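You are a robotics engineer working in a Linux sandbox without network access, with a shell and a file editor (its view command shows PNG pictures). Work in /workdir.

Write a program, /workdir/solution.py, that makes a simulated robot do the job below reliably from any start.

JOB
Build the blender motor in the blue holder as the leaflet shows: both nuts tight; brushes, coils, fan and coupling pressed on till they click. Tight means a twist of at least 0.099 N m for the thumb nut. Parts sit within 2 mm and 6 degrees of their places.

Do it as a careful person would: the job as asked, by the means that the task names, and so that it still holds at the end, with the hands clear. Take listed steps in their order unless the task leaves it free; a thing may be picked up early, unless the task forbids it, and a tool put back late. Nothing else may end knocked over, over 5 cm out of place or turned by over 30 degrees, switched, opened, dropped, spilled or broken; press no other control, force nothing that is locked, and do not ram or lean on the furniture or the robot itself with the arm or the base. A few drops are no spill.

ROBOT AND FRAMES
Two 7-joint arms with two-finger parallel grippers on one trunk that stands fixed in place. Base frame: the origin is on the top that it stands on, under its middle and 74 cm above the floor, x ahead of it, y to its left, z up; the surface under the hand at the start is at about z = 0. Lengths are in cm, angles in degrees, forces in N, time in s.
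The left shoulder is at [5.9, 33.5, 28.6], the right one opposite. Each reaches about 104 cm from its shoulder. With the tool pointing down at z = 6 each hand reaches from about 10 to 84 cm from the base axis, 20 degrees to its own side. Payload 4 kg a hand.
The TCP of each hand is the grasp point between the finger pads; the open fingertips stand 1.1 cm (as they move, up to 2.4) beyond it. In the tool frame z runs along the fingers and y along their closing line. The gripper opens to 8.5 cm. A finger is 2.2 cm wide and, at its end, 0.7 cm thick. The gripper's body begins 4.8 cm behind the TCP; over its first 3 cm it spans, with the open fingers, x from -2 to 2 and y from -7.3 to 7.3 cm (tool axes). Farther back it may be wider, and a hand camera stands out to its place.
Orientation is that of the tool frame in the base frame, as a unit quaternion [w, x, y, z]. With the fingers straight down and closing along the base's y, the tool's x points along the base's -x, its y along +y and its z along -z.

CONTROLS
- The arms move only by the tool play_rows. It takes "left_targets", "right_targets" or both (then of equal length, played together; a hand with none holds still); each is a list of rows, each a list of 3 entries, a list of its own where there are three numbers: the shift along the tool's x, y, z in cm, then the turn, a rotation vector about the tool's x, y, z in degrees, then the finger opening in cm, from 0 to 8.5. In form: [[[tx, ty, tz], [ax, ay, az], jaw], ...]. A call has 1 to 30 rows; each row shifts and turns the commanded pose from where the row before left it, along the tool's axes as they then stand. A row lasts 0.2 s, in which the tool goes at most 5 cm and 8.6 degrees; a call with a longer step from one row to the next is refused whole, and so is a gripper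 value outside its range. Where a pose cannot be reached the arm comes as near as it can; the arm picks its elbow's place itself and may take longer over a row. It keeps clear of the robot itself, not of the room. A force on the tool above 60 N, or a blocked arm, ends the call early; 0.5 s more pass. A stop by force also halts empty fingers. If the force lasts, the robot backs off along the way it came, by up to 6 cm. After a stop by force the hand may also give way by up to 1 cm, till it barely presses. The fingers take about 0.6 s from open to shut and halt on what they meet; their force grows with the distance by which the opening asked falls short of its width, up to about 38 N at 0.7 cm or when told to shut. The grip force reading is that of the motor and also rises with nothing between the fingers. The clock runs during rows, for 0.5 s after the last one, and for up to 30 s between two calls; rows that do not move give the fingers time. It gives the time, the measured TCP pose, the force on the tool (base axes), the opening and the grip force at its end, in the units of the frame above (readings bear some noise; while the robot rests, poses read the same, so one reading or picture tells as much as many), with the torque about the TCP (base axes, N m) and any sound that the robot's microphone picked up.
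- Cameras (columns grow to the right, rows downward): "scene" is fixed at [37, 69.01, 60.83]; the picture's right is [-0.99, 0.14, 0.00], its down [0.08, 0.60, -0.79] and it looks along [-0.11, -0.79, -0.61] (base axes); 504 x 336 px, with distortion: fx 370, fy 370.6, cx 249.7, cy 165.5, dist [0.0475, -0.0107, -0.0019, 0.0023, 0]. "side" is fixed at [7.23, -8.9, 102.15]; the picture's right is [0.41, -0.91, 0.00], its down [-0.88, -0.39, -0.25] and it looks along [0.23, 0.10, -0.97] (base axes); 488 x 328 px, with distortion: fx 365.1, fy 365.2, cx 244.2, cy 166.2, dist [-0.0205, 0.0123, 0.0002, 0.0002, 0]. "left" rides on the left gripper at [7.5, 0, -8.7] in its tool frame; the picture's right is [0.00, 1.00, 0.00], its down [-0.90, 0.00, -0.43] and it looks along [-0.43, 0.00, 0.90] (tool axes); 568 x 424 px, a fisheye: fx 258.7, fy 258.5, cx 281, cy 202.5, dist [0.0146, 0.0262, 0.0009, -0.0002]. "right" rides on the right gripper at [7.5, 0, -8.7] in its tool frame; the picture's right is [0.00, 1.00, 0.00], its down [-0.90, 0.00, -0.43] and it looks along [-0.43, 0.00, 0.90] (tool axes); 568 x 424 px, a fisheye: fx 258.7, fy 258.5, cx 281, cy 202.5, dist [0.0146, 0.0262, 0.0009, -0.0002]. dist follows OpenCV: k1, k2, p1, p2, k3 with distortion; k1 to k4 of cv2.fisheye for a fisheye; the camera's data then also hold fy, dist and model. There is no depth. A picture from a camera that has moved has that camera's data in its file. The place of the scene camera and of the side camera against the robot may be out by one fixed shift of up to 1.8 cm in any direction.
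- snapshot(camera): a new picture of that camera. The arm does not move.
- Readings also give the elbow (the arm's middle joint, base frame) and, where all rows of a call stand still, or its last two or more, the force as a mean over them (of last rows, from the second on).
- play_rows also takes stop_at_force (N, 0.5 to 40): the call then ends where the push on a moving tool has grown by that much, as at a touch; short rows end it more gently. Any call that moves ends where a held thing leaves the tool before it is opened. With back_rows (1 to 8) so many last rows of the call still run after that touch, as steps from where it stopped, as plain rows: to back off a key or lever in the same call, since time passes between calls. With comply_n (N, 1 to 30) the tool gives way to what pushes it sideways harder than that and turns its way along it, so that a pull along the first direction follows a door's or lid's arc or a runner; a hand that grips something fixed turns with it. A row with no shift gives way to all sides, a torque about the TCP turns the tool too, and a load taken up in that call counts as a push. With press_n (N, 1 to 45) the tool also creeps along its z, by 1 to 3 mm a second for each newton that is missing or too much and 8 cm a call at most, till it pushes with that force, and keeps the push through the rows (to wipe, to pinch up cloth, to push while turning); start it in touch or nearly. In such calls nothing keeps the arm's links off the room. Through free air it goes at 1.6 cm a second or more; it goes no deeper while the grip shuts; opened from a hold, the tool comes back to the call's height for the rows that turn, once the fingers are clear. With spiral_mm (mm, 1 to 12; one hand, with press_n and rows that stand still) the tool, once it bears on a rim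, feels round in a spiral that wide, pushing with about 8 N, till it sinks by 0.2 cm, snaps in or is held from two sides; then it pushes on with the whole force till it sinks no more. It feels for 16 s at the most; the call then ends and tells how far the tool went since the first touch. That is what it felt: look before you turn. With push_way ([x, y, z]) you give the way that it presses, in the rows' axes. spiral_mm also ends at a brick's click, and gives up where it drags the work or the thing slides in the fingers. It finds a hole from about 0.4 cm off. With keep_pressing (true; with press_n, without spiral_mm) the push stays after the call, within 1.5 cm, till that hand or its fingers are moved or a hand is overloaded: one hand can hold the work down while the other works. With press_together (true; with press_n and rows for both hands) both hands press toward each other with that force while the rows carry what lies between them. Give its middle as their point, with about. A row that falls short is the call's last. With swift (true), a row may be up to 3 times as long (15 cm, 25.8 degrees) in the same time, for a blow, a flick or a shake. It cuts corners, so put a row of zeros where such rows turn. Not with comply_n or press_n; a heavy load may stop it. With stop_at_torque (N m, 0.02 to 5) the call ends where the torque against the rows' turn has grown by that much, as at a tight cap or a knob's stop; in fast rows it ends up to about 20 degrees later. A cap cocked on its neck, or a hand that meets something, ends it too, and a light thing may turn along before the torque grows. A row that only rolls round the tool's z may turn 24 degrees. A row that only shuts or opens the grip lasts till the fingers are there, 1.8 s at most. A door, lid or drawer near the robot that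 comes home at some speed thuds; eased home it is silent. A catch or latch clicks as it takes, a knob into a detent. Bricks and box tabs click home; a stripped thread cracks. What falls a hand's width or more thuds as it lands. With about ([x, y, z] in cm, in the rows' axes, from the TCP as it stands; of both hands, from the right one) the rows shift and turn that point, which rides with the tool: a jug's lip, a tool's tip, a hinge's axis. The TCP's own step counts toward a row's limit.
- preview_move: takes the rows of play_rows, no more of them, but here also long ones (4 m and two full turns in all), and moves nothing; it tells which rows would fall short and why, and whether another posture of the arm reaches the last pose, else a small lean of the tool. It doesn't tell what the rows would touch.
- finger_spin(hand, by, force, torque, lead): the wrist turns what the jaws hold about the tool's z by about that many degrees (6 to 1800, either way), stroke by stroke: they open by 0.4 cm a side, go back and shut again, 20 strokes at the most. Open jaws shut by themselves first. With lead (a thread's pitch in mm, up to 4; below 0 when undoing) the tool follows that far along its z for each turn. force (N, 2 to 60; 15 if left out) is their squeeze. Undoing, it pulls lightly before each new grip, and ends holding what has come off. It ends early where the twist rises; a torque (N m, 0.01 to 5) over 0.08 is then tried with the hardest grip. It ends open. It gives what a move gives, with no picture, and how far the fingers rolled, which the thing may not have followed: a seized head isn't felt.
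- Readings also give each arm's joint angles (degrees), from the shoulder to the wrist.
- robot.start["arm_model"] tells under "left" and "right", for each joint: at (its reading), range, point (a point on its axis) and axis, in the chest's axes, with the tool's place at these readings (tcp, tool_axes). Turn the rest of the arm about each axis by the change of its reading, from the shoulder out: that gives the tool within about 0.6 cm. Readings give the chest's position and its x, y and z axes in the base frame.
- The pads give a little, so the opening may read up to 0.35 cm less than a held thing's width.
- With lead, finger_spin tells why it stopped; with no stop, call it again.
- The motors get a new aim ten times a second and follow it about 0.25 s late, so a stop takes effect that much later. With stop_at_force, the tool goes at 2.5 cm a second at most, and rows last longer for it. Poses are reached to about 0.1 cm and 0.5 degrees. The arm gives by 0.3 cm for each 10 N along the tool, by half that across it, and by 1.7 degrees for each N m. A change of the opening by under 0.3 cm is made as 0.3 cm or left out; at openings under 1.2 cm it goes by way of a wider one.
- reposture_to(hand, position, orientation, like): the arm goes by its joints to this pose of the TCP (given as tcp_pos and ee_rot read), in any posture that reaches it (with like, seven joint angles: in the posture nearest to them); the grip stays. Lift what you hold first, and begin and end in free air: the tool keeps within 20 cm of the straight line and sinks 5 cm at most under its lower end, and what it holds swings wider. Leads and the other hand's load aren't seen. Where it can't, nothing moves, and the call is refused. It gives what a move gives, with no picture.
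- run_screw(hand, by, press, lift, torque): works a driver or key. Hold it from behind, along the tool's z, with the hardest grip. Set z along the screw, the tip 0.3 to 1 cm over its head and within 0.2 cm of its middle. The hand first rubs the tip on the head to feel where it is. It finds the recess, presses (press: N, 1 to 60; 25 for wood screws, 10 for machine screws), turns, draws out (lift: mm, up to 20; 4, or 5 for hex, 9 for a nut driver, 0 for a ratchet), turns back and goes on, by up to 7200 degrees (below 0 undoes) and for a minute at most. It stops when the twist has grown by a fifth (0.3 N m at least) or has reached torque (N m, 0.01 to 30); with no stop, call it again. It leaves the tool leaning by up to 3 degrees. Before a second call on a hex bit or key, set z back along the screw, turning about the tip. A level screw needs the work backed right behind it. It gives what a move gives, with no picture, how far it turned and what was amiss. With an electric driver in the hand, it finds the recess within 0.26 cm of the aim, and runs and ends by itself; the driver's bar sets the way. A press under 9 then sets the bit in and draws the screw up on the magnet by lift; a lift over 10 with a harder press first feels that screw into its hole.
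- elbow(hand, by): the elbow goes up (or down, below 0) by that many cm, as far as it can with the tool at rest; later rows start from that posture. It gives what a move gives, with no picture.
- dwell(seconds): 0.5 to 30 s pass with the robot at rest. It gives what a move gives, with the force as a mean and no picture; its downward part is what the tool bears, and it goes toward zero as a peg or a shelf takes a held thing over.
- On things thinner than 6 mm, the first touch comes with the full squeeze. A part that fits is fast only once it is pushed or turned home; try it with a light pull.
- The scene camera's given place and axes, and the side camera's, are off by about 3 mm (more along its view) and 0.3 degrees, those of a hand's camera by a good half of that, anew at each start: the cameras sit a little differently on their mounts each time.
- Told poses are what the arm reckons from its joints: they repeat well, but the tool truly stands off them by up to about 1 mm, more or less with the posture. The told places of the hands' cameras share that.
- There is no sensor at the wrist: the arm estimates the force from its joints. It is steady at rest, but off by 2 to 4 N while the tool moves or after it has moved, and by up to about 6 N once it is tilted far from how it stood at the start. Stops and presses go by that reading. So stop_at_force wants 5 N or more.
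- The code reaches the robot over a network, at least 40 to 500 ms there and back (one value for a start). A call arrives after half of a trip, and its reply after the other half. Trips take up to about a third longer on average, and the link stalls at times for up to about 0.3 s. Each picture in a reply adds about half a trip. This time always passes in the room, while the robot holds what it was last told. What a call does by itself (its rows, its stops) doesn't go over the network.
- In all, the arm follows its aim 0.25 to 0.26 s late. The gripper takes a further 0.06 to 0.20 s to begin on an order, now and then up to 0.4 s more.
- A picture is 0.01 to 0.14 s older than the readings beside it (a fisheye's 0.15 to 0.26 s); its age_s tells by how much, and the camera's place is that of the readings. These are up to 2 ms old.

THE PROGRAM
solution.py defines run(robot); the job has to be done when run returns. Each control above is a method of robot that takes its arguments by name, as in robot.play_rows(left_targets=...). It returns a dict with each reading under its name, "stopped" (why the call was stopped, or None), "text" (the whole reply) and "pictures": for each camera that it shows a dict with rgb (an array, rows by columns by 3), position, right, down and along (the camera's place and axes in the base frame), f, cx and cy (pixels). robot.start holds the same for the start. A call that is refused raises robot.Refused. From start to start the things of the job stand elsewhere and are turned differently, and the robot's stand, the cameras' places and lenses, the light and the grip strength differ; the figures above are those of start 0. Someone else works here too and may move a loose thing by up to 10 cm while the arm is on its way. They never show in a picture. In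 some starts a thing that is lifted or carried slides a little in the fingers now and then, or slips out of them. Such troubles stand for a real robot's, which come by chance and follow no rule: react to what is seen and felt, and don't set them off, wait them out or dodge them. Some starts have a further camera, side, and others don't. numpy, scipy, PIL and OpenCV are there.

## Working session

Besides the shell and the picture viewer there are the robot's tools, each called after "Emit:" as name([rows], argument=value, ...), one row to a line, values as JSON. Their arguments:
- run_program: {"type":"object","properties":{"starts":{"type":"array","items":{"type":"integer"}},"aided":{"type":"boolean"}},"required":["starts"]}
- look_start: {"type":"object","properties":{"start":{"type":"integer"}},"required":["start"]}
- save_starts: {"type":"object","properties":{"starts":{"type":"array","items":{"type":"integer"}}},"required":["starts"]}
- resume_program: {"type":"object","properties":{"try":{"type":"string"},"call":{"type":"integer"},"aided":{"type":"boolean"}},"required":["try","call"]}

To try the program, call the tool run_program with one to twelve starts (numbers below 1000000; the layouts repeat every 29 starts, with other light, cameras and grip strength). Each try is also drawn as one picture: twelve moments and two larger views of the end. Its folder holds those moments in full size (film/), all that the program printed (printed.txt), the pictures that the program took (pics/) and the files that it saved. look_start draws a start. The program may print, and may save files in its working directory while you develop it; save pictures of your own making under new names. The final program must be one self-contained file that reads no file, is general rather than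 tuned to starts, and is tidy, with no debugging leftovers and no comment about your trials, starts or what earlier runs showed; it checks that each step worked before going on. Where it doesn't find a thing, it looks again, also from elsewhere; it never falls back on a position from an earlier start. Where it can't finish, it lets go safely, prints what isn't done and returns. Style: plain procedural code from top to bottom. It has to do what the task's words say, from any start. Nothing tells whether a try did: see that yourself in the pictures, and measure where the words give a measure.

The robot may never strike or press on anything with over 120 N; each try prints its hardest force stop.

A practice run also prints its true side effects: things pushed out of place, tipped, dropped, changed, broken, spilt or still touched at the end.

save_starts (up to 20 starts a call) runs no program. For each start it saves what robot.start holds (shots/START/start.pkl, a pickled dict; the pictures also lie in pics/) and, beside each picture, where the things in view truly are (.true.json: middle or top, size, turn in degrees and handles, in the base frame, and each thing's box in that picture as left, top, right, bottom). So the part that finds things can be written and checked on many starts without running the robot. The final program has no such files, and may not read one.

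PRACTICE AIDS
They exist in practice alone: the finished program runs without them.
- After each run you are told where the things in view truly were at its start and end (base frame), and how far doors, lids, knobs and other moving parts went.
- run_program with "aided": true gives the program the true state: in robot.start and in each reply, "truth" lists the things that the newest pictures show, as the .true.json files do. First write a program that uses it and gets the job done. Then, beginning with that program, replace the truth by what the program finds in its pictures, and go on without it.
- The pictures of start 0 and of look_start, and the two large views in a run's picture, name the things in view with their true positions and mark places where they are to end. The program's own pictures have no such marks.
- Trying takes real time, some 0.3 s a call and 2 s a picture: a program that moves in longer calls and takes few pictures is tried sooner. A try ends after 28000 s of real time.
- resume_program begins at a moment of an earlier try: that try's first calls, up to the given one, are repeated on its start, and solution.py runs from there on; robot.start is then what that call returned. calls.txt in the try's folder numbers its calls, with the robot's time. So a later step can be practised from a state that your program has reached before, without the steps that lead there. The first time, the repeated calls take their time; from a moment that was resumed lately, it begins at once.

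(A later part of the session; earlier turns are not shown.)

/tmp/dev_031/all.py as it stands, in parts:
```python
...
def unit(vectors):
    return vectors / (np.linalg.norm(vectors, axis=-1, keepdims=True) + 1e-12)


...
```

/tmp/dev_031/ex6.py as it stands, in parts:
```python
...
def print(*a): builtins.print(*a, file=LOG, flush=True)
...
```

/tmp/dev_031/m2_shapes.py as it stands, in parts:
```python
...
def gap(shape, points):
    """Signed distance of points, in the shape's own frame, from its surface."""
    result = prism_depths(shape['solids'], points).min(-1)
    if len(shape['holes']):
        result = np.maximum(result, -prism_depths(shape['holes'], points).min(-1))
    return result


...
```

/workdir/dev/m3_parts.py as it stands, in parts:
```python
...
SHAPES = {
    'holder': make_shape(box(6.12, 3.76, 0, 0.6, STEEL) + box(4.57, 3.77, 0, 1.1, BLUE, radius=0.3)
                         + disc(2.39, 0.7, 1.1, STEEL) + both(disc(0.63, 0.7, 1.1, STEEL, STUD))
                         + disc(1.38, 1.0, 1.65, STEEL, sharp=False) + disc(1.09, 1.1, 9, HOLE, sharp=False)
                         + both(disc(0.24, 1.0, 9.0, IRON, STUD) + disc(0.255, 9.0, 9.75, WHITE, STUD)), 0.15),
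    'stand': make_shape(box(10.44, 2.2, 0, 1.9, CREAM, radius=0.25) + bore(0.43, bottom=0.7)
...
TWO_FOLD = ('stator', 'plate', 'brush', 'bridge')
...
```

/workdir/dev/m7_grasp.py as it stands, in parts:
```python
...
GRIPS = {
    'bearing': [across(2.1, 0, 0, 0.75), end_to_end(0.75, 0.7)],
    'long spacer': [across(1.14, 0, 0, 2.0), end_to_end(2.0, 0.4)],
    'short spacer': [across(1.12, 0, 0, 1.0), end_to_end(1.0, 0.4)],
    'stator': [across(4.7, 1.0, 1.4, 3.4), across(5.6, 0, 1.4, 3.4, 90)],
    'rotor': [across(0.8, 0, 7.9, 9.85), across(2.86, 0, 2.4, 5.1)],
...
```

```bash
cd /workdir/runs; for d in 033_start176 033_start184 033_start188 033_start189 033_start192 033_start193; do echo "## $d"; grep -B11 -A45 "did not get hold" $d/log.txt | grep -v "view\|   ?\|repo" | cut -c1-150 | sed 's/array(//; s/  */ /g' | awk 'NR<=11 || /inspect|plan|forget/' | head -14; done
```

```text
## 033_start176
fit bearing [60] [26.9 5.42 0.4 ] moved [0.05 0.04 0. ] [ 0. 0. -0.01] q 0.542
fit nut [59] [18.06 3.63 0.4 ] moved [ 0.01 -0.05 0. ] [-0. 0. 0.05] q 0.738
fit coupling [59] [12.57 7.14 0.4 ] moved [ 0.04 -0.05 -0. ] [ 0. -0. 0.06] q 0.868
 . 317 t558 play r 2 [15.9 12.37 5.94] F [-1. -2. 0.] w 1.96 0.1 
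 . 318 t560 play r 3 {'stop_at_force': 7} [15.88 12.36 2.97] F [ 0. -2. 0.] w 1.96 0.0 
fit short spacer [59, 60, 61] [15.93 12.37 0.4 ] moved [-0. -0. 0.] [-0. 0. -0.03] q 0.532
 . 320 t562 play r 2 [15.88 12.36 2.96] F [-0. -2. -1.] w 0.0 29.1 
 . 321 t563 play r 2 [15.88 12.36 2.95] F [-0. -2. -1.] w 2.0 0.1 
 . 322 t565 play r 6 [15.9 12.31 8.93] F [ 0. -2. -1.] w 2.0 0.0 
forget short spacer [15.93 12.37 0.9 ]
TROUBLE the fingers did not get hold of the short spacer
inspect [15.93 12.37 0.9 ] None
## 033_start184
fit coil [150, 151] [45.54 2.29 0.61] moved [-0.07 -0.11 -0. ] [ 0.33 0. -0. ] q 0.684
 . 915 t1989 play r 2 [42.31 4.22 5.2 ] F [ 0. 1. -0.] w 2.2 0.1 
 . 916 t1991 play r 3 {'stop_at_force': 7} [43.71 3.45 2.63] F [-1. -1. 0.] w 2.2 0.0 
 wider coil 0.491 0.494 [ 0. 0. -0.]
fit coil [150, 151, 152] [45.54 2.28 0.61] moved [-0. -0. -0.] [-0.12 0. 0. ] q 0.491
 . 918 t1992 play r 2 [43.68 3.47 2.65] F [-1. -1. 0.] w 0.0 35.7 
 . 919 t1994 play r 2 [43.69 3.47 2.64] F [-1. -1. 0.] w 2.08 0.0 
 . 920 t1996 play r 6 [41.13 5.11 7.89] F [-1. -1. 1.] w 2.08 0.0 
forget coil [44.64 2.84 0.61]
TROUBLE the fingers did not get hold of the coil
=== step coil 1 call 920
inspect [44.64 2.84 0.61] None
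## 033_start188
fit coil [180, 181] [59.92 9.42 1.01] moved [ 0.16 -0.12 -0. ] [-0.41 0. 0. ] q 0.702
fit fan [180, 181] [64.56 7.51 0.4 ] moved [ 0.12 -0.12 0. ] [0. 0. 1.64] q 0.728
 . 1044 t2405 play r 2 [60.13 9.47 6.03] F [ 2. 1. -0.] w 2.12 0.1 
 . 1045 t2408 play r 3 {'stop_at_force': 7} [60.73 9.68 3.1 ] F [ 3. 1. -1.] w 2.12 0.1 
 wider coil 0.491 0.491 [-0. 0. 0.]
fit coil [180, 181, 182] [59.92 9.42 1.01] moved [ 0. -0. -0.] [ 0.05 0. -0. ] q 0.491
 . 1047 t2410 play r 2 [60.73 9.69 3.1 ] F [ 2. 1. -1.] w 0.0 26.4 
 . 1048 t2412 play r 2 [60.73 9.69 3.1 ] F [ 2. 1. -1.] w 2.08 0.1 
 . 1049 t2414 play r 6 [59.53 9.34 9. ] F [ 1. 1. -2.] w 2.08 0.1 
forget coil [60.94 9.7 1.01]
TROUBLE the fingers did not get hold of the coil
inspect [60.94 9.7 1.01] None
## 033_start189
fit nut [31] [27.76 -6.3 0.4 ] moved [-0. 0. -0.] [-0. -0. 0.01] q 0.753
fit nut [32] [21.38 -5.2 0.4 ] moved [-0.01 -0.03 0. ] [-0. 0. 0.05] q 0.786
 . 178 t394 play r 2 [23.38 6.99 6.73] F [-1. -2. 0.] w 2.09 0.0 
 . 179 t397 play r 3 {'stop_at_force': 7} [23.43 6.96 3.78] F [ 0. -1. 1.] w 2.09 0.0 
 wider long spacer 0.477 0.467 [ 0. -0. 0.]
fit long spacer [31, 32, 33] [23.43 6.99 0.4 ] moved [ 0. -0. 0.] [-0. 0. 0.28] q 0.477
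 . 181 t399 play r 2 [23.44 6.97 3.79] F [ 0. -1. 1.] w 0.0 27.6 
 . 182 t401 play r 2 [23.44 6.97 3.79] F [ 0. -1. 1.] w 2.0 0.1 
 . 183 t403 play r 6 [23.43 6.94 9.81] F [-0. -2. -0.] w 2.0 0.1 
forget long spacer [23.43 6.99 1.4 ]
TROUBLE the fingers did not get hold of the long spacer
inspect [23.43 6.99 1.4 ] None
## 033_start192
fit nut [59, 60] [34.45 5.34 0.4 ] moved [-0.05 0.01 -0. ] [-0. 0. 0.02] q 0.705
fit coupling [59] [21.81 2.13 0.4 ] moved [-0.01 -0.03 0. ] [0. 0. 0.06] q 0.799
 . 312 t552 play r 2 [18.81 14.16 5.92] F [-2. -3. 1.] w 1.87 0.0 
 . 313 t554 play r 3 {'stop_at_force': 7} [18.85 14.22 2.91] F [-1. -2. 1.] w 1.87 0.0 
 wider short spacer 0.517 0.517 [-0. 0. 0.]
fit short spacer [59, 60, 61] [18.82 14.21 0.4 ] moved [0.01 0. 0. ] [-0. 0. 0.01] q 0.517
 . 315 t555 play r 2 [18.85 14.23 2.93] F [-2. -2. 1.] w 0.0 25.7 
 . 316 t557 play r 2 [18.85 14.23 2.93] F [-1. -2. 1.] w 1.99 0.0 
 . 317 t559 play r 6 [18.8 14.23 8.93] F [-1. -3. -0.] w 1.99 0.0 
forget short spacer [18.82 14.21 0.9 ]
TROUBLE the fingers did not get hold of the short spacer
inspect [18.82 14.21 0.9 ] None
## 033_start193
 . 510 t892 play r 3 [69. 22.67 5.08] F [-1. 2. 2.] w 2.59 0.2 the right upper arm leant on something, up to 7 N
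fit brush [101, 102] [68.99 28.76 0.6 ] moved [ 0.03 -0.03 0. ] [ 0.23 0. -0. ] q 0.718
fit coil [101, 102] [51.24 17.56 0.61] moved [ 0.07 -0.05 0. ] [ 0.22 -0. -0. ] q 0.67
 . 512 t894 play r 2 [69.2 23.72 4.55] F [-3. 2. 2.] w 2.59 0.0 the right upper arm leant on something, up to 31 N | hardest press of base, t
 . 513 t896 play r 3 {'stop_at_force': 7} [70.13 24.37 6.55] F [-3. 2. 1.] w 2.59 0.0 stopped in row 2 (right hand): the arm was blocked (upper 
 . 514 t899 play r 3 {'stop_at_force': 7} [70.54 24.76 7.56] F [-0. 0. 2.] w 2.59 0.0 stopped in row 2 (right hand): the arm was blocked (upper 
 . 515 t900 play r 2 [70.69 24.75 7.9 ] F [-2. 1. 1.] w 2.59 0.1 the right upper arm leant on something, up to 27 N | hardest press of base, t
 . 516 t902 play r 6 [70.34 20.01 11.17] F [-2. 3. 1.] w 2.59 0.0 the right upper arm leant on something, up to 24 N | hardest press of base, t
forget brush [68.99 27.97 0.6 ]
TROUBLE the fingers did not get hold of the brush
=== step brush 4 call 516
inspect [68.99 27.97 0.6 ] ('brush', [69. , 28.01, 0.6 ]), array([-1., 0., -0.]), array([0.66, 0.48, 0.78]))
plan brush ('left', [13.52, 1. , 60. , 0. , 0.43, 0.9 ]), 'to', array([60., 34., 0.]), array([0., 0., 1.]))
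```

```bash
cd /workdir/runs; grep -c "leant\|blocked" 0[23]*/log.txt | grep -v ":0"; grep -n "leant\|blocked" 033_start193/log.txt | cut -c1-420 | head -8; sed -n '/call 50[0-9]$/,/516 t/p' 033_start193/log.txt | grep -v "view\|   ?" | cut -c1-170 | tail -32; cat 033_start193/printed.txt
```

```text
024_start60/log.txt:1
029_start1/log.txt:4
029_start13/log.txt:5
029_start2/log.txt:3
029_start7/log.txt:13
033_start193/log.txt:11
814:   . 507 t889 play r 2  [69.   22.7   5.12] F [-2.  2.  3.] w 2.59 0.1   the right upper arm leant on something, up to 7 N
815:   . 508 t890 play r 3  [65.05 22.67  5.12] F [-1.  2.  1.] w 2.59 0.0   the right upper arm leant on something, up to 6 N
817:   . 510 t892 play r 3  [69.   22.67  5.08] F [-1.  2.  2.] w 2.59 0.2   the right upper arm leant on something, up to 7 N
821:   . 512 t894 play r 2  [69.2  23.72  4.55] F [-3.  2.  2.] w 2.59 0.0   the right upper arm leant on something, up to 31 N | hardest press of base, trunk or arm so far: 31 N
822:   . 513 t896 play r 3 {'stop_at_force': 7} [70.13 24.37  6.55] F [-3.  2.  1.] w 2.59 0.0  stopped in row 2 (right hand): the arm was blocked (upper arm on something outside); the commanded pose is now the measured one the right upper arm leant on something, up to 69 N | hardest press of base, trunk or arm so far: 68 N | stopped in row 2 (right hand): the arm was blocked (upper arm on something outside); the com
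823:   . 514 t899 play r 3 {'stop_at_force': 7} [70.54 24.76  7.56] F [-0.  0.  2.] w 2.59 0.0  stopped in row 2 (right hand): the arm was blocked (upper arm on something outside); the commanded pose is now the measured one the right upper arm leant on something, up to 65 N | hardest press of base, trunk or arm so far: 68 N | stopped in row 2 (right hand): the arm was blocked (upper arm on something outside); the com
824:   . 515 t900 play r 2  [70.69 24.75  7.9 ] F [-2.  1.  1.] w 2.59 0.1   the right upper arm leant on something, up to 27 N | hardest press of base, trunk or arm so far: 68 N
825:   . 516 t902 play r 6  [70.34 20.01 11.17] F [-2.  3.  1.] w 2.59 0.0   the right upper arm leant on something, up to 24 N | hardest press of base, trunk or arm so far: 68 N
=== step brush 3 call 501
plan brush ('right', array([ 13.4 ,   1.  , -38.  ,   0.45,   0.56,   0.9 ]), 'to', array([60., 34.,  0.]), array([0., 0., 1.]))
   . 502 t880 play r 2  [54.84  8.11 13.72] F [0. 0. 1.] w 2.59 0.1   
   . 503 t881 play r 3  [54.9   8.15 20.03] F [ 0. -0.  1.] w 2.59 0.0   
   . 504 t884 repo r 0  [59.44 16.98 17.51] F [-1.  1.  2.] w 2.59 0.1 [ 30  60  -8  39 -19  73  64]  
   . 505 t886 repo r 0  [69.04 21.47 20.05] F [-2.  1.  1.] w 2.59 0.0 [ 24  68  -5  32 -47  63  81]  
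   . 506 t888 play r 5  [68.98 21.5   5.96] F [-1.  1.  3.] w 2.59 0.1   
   . 507 t889 play r 2  [69.   22.7   5.12] F [-2.  2.  3.] w 2.59 0.1   the right upper arm leant on something, up to 7 N
   . 508 t890 play r 3  [65.05 22.67  5.12] F [-1.  2.  1.] w 2.59 0.0   the right upper arm leant on something, up to 6 N
   . 510 t892 play r 3  [69.   22.67  5.08] F [-1.  2.  2.] w 2.59 0.2   the right upper arm leant on something, up to 7 N
fit brush [101, 102] [68.99 28.76  0.6 ] moved [ 0.03 -0.03  0.  ] [ 0.23  0.   -0.  ] q 0.718
fit coil [101, 102] [51.24 17.56  0.61] moved [ 0.07 -0.05  0.  ] [ 0.22 -0.   -0.  ] q 0.67
   . 512 t894 play r 2  [69.2  23.72  4.55] F [-3.  2.  2.] w 2.59 0.0   the right upper arm leant on something, up to 31 N | hardest press of base, trunk or arm so far: 
   . 513 t896 play r 3 {'stop_at_force': 7} [70.13 24.37  6.55] F [-3.  2.  1.] w 2.59 0.0  stopped in row 2 (right hand): the arm was blocked (upper arm on something out
   . 514 t899 play r 3 {'stop_at_force': 7} [70.54 24.76  7.56] F [-0.  0.  2.] w 2.59 0.0  stopped in row 2 (right hand): the arm was blocked (upper arm on something out
   . 515 t900 play r 2  [70.69 24.75  7.9 ] F [-2.  1.  1.] w 2.59 0.1   the right upper arm leant on something, up to 27 N | hardest press of base, trunk or arm so far: 
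   . 516 t902 play r 6  [70.34 20.01 11.17] F [-2.  3.  1.] w 2.59 0.0   the right upper arm leant on something, up to 24 N | hardest press of base, trunk or arm so far: 
The motor is built.
```

```bash
cd /workdir/runs; grep -h -o "| [^|]*" 03[0-3]*/log.txt | grep -v "wide\|true\|host" | sed 's/[-0-9.]\+/#/g' | sort | uniq -c | sort -rn | cut -c1-260 | head -30; grep -h "^   \. [0-9]" 03[0-3]*/log.txt | sed 's/.* w [-0-9.]* [-0-9.]* //; s/\[[^]]*\]//; s/[-0-9.]\+/#/g; s/^ *//' | cut -c1-150 | sort | uniq -c | sort -rn | head -40
```

```text
   1481 | strokes: #
    125 | strokes: # 
    125 | stopped: the twist at the wrist rose to the torque asked for
     68 | fingers rolled: # 
     11 | hardest press of base, trunk or arm so far: # N
      3 | stopped (left hand): the held thing left the tool; the commanded pose is now the measured one
      2 | stopped in row # (right hand): the arm was blocked (upper arm on something outside); the commanded pose is now the measured one
      2 | hardest press of base, trunk or arm so far: # N 
      1 | stopped (right hand): the held thing left the tool; the commanded pose is now the measured one
  34430 
   1418 fingers rolled: # | strokes: #
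    476 hardest press of base, trunk or arm so far: # N
    231 stopped in row # (left hand): the force on the tool changed by as much as was asked; the commanded pose now lies on the row's line, as far along as th
    120 the twist at the wrist rose to the torque asked for fingers rolled: # | strokes: # | stopped: the twist at the wrist rose to the torque asked for
    110 heard: snap
     88 stopped in row # (right hand): the force on the tool changed by as much as was asked; the commanded pose now lies on the row's line, as far along as t
     63 hardest press of base, trunk or arm so far: # N | fingers rolled: # | strokes: #
     35 right hand out of reach, approached as far as the arm can: row # (row #: the arm would meet the other arm; short by # cm and # degrees)
     10 left hand out of reach, approached as far as the arm can: row # (row #: the arm would meet the other arm; short by # cm and # degrees)
     10 heard: snap, snap
      6 the right upper arm leant on something, up to # N | hardest press of base, trunk or arm so far: # N
      6 left hand out of reach, approached as far as the arm can: row # (row #: joint # at its end (# is at the shoulder); short by # cm and # degrees)
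      5 the twist at the wrist rose to the torque asked for hardest press of base, trunk or arm so far: # N | fingers rolled: # | strokes: # | stopped: the tw
      4 heard: snap | hardest press of base, trunk or arm so far: # N
      3 the right upper arm leant on something, up to # N
      3 stopped (left hand): the held thing left the tool; the commanded pose is now the measured one heard: thud | stopped (left hand): the held thing left t
      3 left hand out of reach, approached as far as the arm can: row # (row #: the arm would meet the robot's body; short by # cm and # degrees)
      2 stopped in row # (right hand): the arm was blocked (upper arm on something outside); the commanded pose is now the measured one the right upper arm le
      2 right hand out of reach, approached as far as the arm can: row # (row #: the arm would meet the robot's body; short by # cm and # degrees)
      2 right hand out of reach, approached as far as the arm can: row # (row #: joint # at its end (# is at the shoulder); short by # cm and # degrees)
      1 stopped in row # (right hand): the held thing left the tool; the commanded pose is now the measured one stopped in row # (right hand): the held thing 
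      1 stopped in row # (left hand): the held thing left the tool; the commanded pose is now the measured one stopped in row # (left hand): the held thing le
      1 stopped (right hand): the held thing left the tool; the commanded pose is now the measured one heard: thud | stopped (right hand): the held thing left
      1 stopped (left hand): the held thing left the tool; the commanded pose is now the measured one stopped (left hand): the held thing left the tool; the c
      1 heard: snap, snap | hardest press of base, trunk or arm so far: # N
```

```bash
cd /workdir/runs; grep -n "^fixture" 033_start193/log.txt | cut -c1-150; ls 033_start193/film; ls ../shots/19/pics; for d in 024_start60 029_start1 029_start13 029_start2 029_start7; do grep -m1 "leant\|blocked" $d/log.txt | cut -c1-250; done
```

```text
49:fixture leaflet 1.49 [ 43.8 -12.8] 176.0 -> [ 43.17 -13.18   0.  ] 177.197 q 0.589
50:fixture blue tray 2.162 [30.6  4. ] 180.0 -> [30.41  4.06  0.  ] -179.835 q 0.595
60:fixture white tray 1.899 [79.2  8.2] 180.0 -> [79.32  8.18 -0.  ] -178.37 q 0.648
66:fixture stand 1.809 [55.2 -2.6] 172.0 -> [55.03 -2.54  0.  ] 172.861 q 0.585
68:fixture holder 1.636 [55.2 10. ] 180.0 -> [55.04  9.87  0.  ] 179.989 q 0.538
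00_0s.png
01_48s.png
02_100s.png
03_227s.png
04_368s.png
05_572s.png
06_782s.png
07_964s.png
08_1213s.png
09_1664s.png
10_2064s.png
11_2475s.png
000_left.json
000_left.png
000_left.true.json
000_right.json
000_right.png
000_right.true.json
000_scene.json
000_scene.png
000_scene.true.json
000_side.json
000_side.png
000_side.true.json
   . 58 t153 repo r 0  [ 35.33 -34.29  27.25] F [ 0. -0.  4.] w 8.48 0.1 [ 44  28  19 103  28  91  28] stopped (right hand): the arm was blocked (hand on something outside); the commanded pose is now the measured one stops so far: 1 | stopped (right 
   . 29 t67 repo r 0  [ 21.53 -58.27  31.74] F [-1.  0.  2.] w 8.51 0.3 [ -31   17   27   91    3   96 -130] stopped (right hand): the arm was blocked (hand on something outside); the commanded pose is now the measured one stops so far: 1 | stopped (
   . 30 t70 repo r 0  [ 23.78 -55.98  29.77] F [-1.  1. -0.] w 8.51 0.2 [ -46   20   -2   92    8   97 -114] stopped (right hand): the arm was blocked (hand on something outside); the commanded pose is now the measured one stops so far: 2, the hardes
   . 30 t67 repo r 0  [ 20.89 -59.06  32.14] F [-0.  0.  0.] w 8.52 0.2 [ -37   18   13   90   11   98 -125] stopped (right hand): the arm was blocked (hand on something outside); the commanded pose is now the measured one stops so far: 2, the hardes
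   . 32 t75 repo r 0  [ 24.86 -56.4   34.06] F [-2. -3. -1.] w 8.48 0.0 [ -42   19   -3   85   12  104 -117] stopped (right hand): the arm was blocked (hand on something outside); the commanded pose is now the measured one stops so far: 3, the hardes
```

View /workdir/runs/033_start193/film.png

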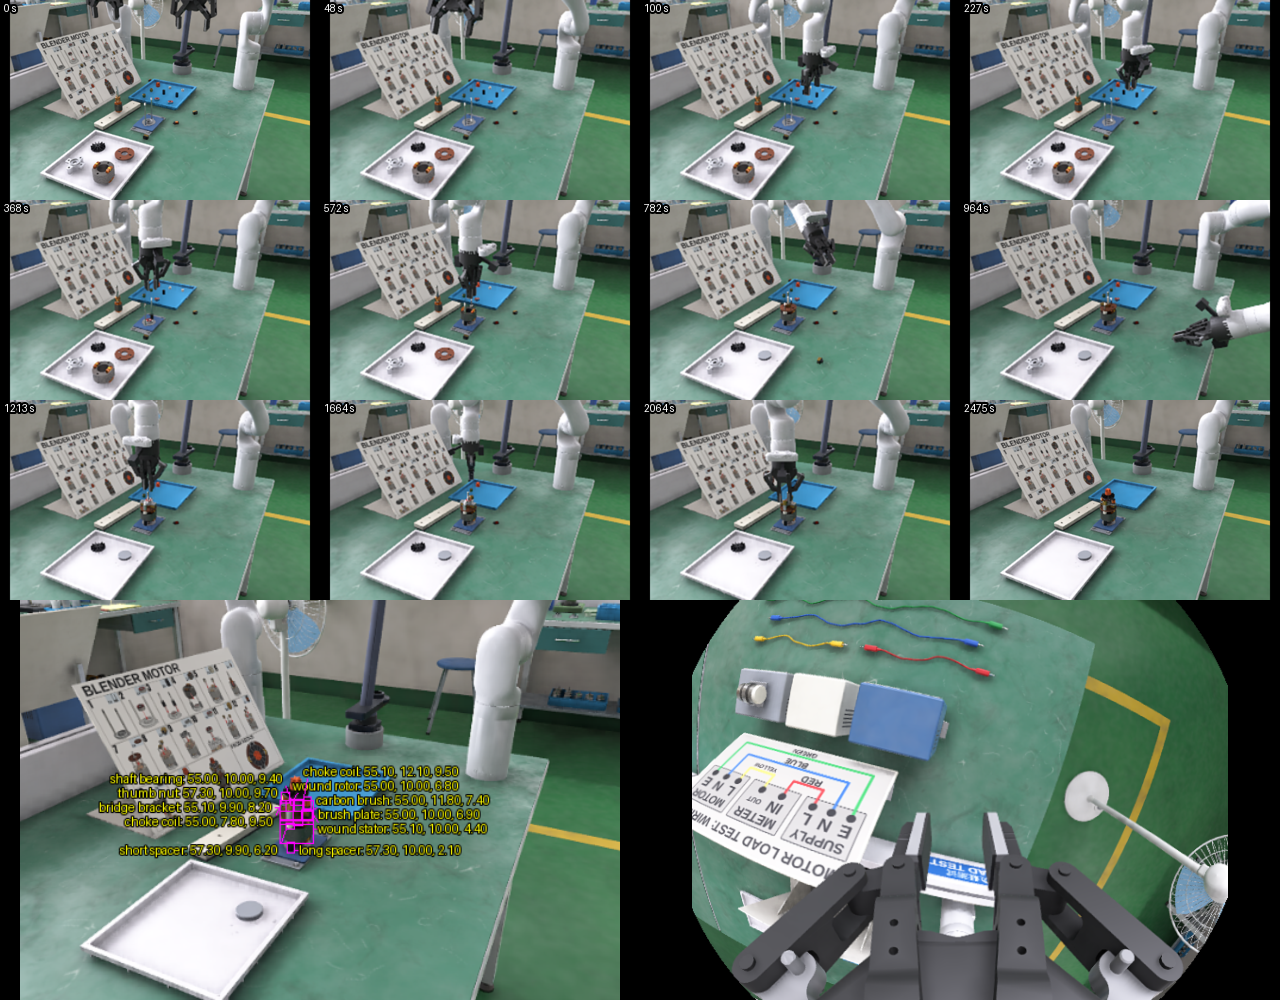

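```bash
cd /workdir/runs; ls -ld --time-style=full-iso 033_*/printed.txt 032_*/printed.txt | awk '{print $7, $9}' | sort; nproc; grep -c "out of reach" 03[23]*/log.txt; grep -h "out of reach" 033*/log.txt | cut -c1-260 | head -12
```

```text
08:26:28.744033978 032_start128/printed.txt
08:54:19.379983041 032_start153/printed.txt
08:54:22.836040475 032_start142/printed.txt
08:54:55.986168489 032_start119/printed.txt
08:55:56.386557279 032_start149/printed.txt
08:57:55.012830188 032_start151/printed.txt
09:33:19.353405272 033_start187/printed.txt
09:49:01.033439690 033_start194/printed.txt
09:49:50.062738977 033_start190/printed.txt
09:49:54.345441638 033_start184/printed.txt
09:49:56.404027469 033_start192/printed.txt
09:50:04.462965878 033_start183/printed.txt
09:50:23.426031268 033_start193/printed.txt
09:50:55.557974373 033_start176/printed.txt
09:51:41.923807799 033_start188/printed.txt
09:51:54.387322806 033_start128/printed.txt
09:52:56.893448310 033_start191/printed.txt
09:53:10.864827878 033_start189/printed.txt
2
032_start119/log.txt:0
032_start128/log.txt:40
032_start142/log.txt:0
032_start149/log.txt:0
032_start151/log.txt:0
032_start153/log.txt:0
033_start128/log.txt:8
033_start176/log.txt:0
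033_start183/log.txt:0
033_start184/log.txt:0
033_start187/log.txt:2
033_start188/log.txt:0
033_start189/log.txt:0
033_start190/log.txt:0
033_start191/log.txt:0
033_start192/log.txt:0
033_start193/log.txt:0
033_start194/log.txt:0
   . 227 t390 play l 8  [ 18.25 -33.75  25.79] F [-1.  2.  0.] w 1.92 0.1   left hand out of reach, approached as far as the arm can: row 3 (row 3: the arm would meet the other arm; short by 1.1 cm and 0.0 degrees)
   . 241 t408 play l 9  [ 17.82 -36.13  15.93] F [-0.  0. -0.] w 1.2 38.3   left hand out of reach, approached as far as the arm can: row 3 (row 3: the arm would meet the other arm; short by 0.7 cm and 0.0 degrees)
   . 819 t1253 play l 6  [ 17.92 -30.75  23.04] F [0. 0. 1.] w 3.09 0.0   left hand out of reach, approached as far as the arm can: row 2 (row 2: the arm would meet the other arm; short by 2.6 cm and 0.0 degrees)
   . 822 t1258 play l 8  [ 17.65 -29.24  22.86] F [0. 1. 1.] w 3.09 0.1   left hand out of reach, approached as far as the arm can: row 4 (row 4: the arm would meet the other arm; short by 2.3 cm and 0.0 degrees)
   . 825 t1264 play l 11  [ 17.44 -28.38  19.05] F [ 0. -1.  0.] w 3.09 0.0   left hand out of reach, approached as far as the arm can: row 8 (row 8: the arm would meet the other arm; short by 3.2 cm and 0.0 degrees)
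   . 829 t1273 play l 6  [ 17.88 -30.43  23.27] F [-0. -1. -2.] w 3.09 0.0   left hand out of reach, approached as far as the arm can: row 2 (row 2: the arm would meet the other arm; short by 2.8 cm and 0.0 degrees)
   . 832 t1277 play l 8  [ 17.59 -29.    22.4 ] F [0. 0. 0.] w 3.09 0.1   left hand out of reach, approached as far as the arm can: row 4 (row 4: the arm would meet the other arm; short by 1.8 cm and 0.0 degrees)
   . 835 t1282 play l 11  [ 17.52 -28.63  19.01] F [-1.  0.  1.] w 3.09 0.1   left hand out of reach, approached as far as the arm can: row 8 (row 8: the arm would meet the other arm; short by 3.1 cm and 0.0 degrees)
   . 909 t1486 play r 9  [ 2.88  7.9  47.94] F [-1. -2. -3.] w 8.52 0.1   right hand out of reach, approached as far as the arm can: row 7 (row 7: joint 6 at its end (1 is at the shoulder); short by 0.4 cm and 0.0 degrees)
   . 1138 t1932 play r 9  [ 3.24  7.97 47.88] F [-0. -0. -3.] w 8.52 0.0   right hand out of reach, approached as far as the arm can: row 7 (row 7: joint 6 at its end (1 is at the shoulder); short by 0.4 cm and 0.0 degrees)
```

```bash
cd /workdir/dev; cat > /tmp/a.py <<'E'
from an import *
from scipy.spatial import ConvexHull
for kind in GRIPS:
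    sh=SHAPES[kind]
    g=np.random.default_rng(0).uniform(-1,1,(60000,3))*sh['half']+sh['middle']
    com=g[gap(sh,g)<0].mean(0)
    P=sh['skin']-com
    # height of the COM as a function of the up direction; descend from many directions
    N=3000; h=np.linspace(-1,1,N+2)[1:-1]; y=2.39996*np.arange(N)
    W=np.column_stack([np.sqrt(1-h*h)*np.cos(y),np.sqrt(1-h*h)*np.sin(y),h])
    H=ConvexHull(P); P=P[H.vertices]
    rng=np.random.default_rng(0)
    U=W.copy()
    for it in range(500):
        s=0.03 if it<400 else 0.005
        T=unit(U+s*rng.normal(size=U.shape)); b=(-(T@P.T).min(1))<(-(U@P.T).min(1)); U[b]=T[b]
    if kind in TWO_FOLD: key=np.column_stack([np.abs(U[:,:2]),U[:,2]])
    else: key=np.column_stack([np.hypot(*U[:,:2].T),0*U[:,0],U[:,2]])
    c=Counter(map(tuple,np.round(key,1).tolist()))
    print(kind,com.round(2),[(k,round(n/N,2)) for k,n in c.most_common(8) if n/N>0.005])
E
PYTHONPATH=.:$PYTHONPATH python3 /tmp/a.py
```

```text
bearing [ 0.   -0.01  0.37] [((0.0, 0.0, 1.0), 0.33), ((0.0, -0.0, -1.0), 0.33), ((1.0, 0.0, -0.0), 0.33)]
long spacer [ 0. -0.  1.] [((1.0, -0.0, -0.0), 0.87), ((0.0, 0.0, 1.0), 0.06), ((0.0, -0.0, -1.0), 0.06)]
short spacer [ 0.  -0.   0.5] [((1.0, 0.0, 0.0), 0.67), ((0.0, -0.0, 1.0), 0.17), ((0.0, -0.0, -1.0), 0.16)]
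stator [ 0.01 -0.02  2.09] [((0.0, 1.0, -0.0), 0.27), ((0.0, 0.0, -1.0), 0.25), ((0.0, 0.0, 1.0), 0.25), ((0.7, 0.7, 0.0), 0.03), ((0.9, 0.4, -0.0), 0.03), ((0.8, 0.6, -0.0), 0.03), ((1.0, 0.2, -0.0), 0.03), ((1.0, 0.1, 0.0), 0.02)]
rotor [-0.   -0.01  4.36] [((1.0, 0.0, -0.0), 1.0)]
plate [ 0.01 -0.01  0.2 ] [((0.0, 0.0, 1.0), 0.47), ((0.0, 0.0, -1.0), 0.46), ((0.4, 0.9, -0.0), 0.01), ((0.8, 0.6, -0.0), 0.01)]
brush [ 0.   -0.01  0.96] [((1.0, 0.0, -0.0), 0.48), ((0.0, 1.0, 0.0), 0.2), ((0.0, 0.0, -1.0), 0.2), ((0.0, 0.8, 0.6), 0.08), ((0.0, 0.0, 1.0), 0.03), ((0.0, 1.0, 0.1), 0.01)]
bridge [ 0.02 -0.    1.44] [((0.0, 0.0, -1.0), 0.42), ((0.0, 0.5, 0.8), 0.29), ((0.8, 0.6, -0.0), 0.19), ((0.0, 0.0, 1.0), 0.11)]
nut [ 0.   -0.    0.78] [((1.0, -0.0, 0.0), 0.77), ((0.0, -0.0, -1.0), 0.16), ((0.0, 0.0, 1.0), 0.07)]
coil [ 0.   -0.    1.23] [((1.0, 0.0, -0.0), 0.9), ((0.0, -0.0, -1.0), 0.09), ((0.0, 0.0, 1.0), 0.01)]
fan [ 0.01 -0.    0.36] [((0.0, -0.0, 1.0), 0.42), ((0.0, -0.0, -1.0), 0.36), ((1.0, -0.0, -0.1), 0.22)]
coupling [ 0.   -0.    0.87] [((1.0, -0.0, -0.0), 0.7), ((0.0, 0.0, 1.0), 0.17), ((0.0, -0.0, -1.0), 0.12)]
```

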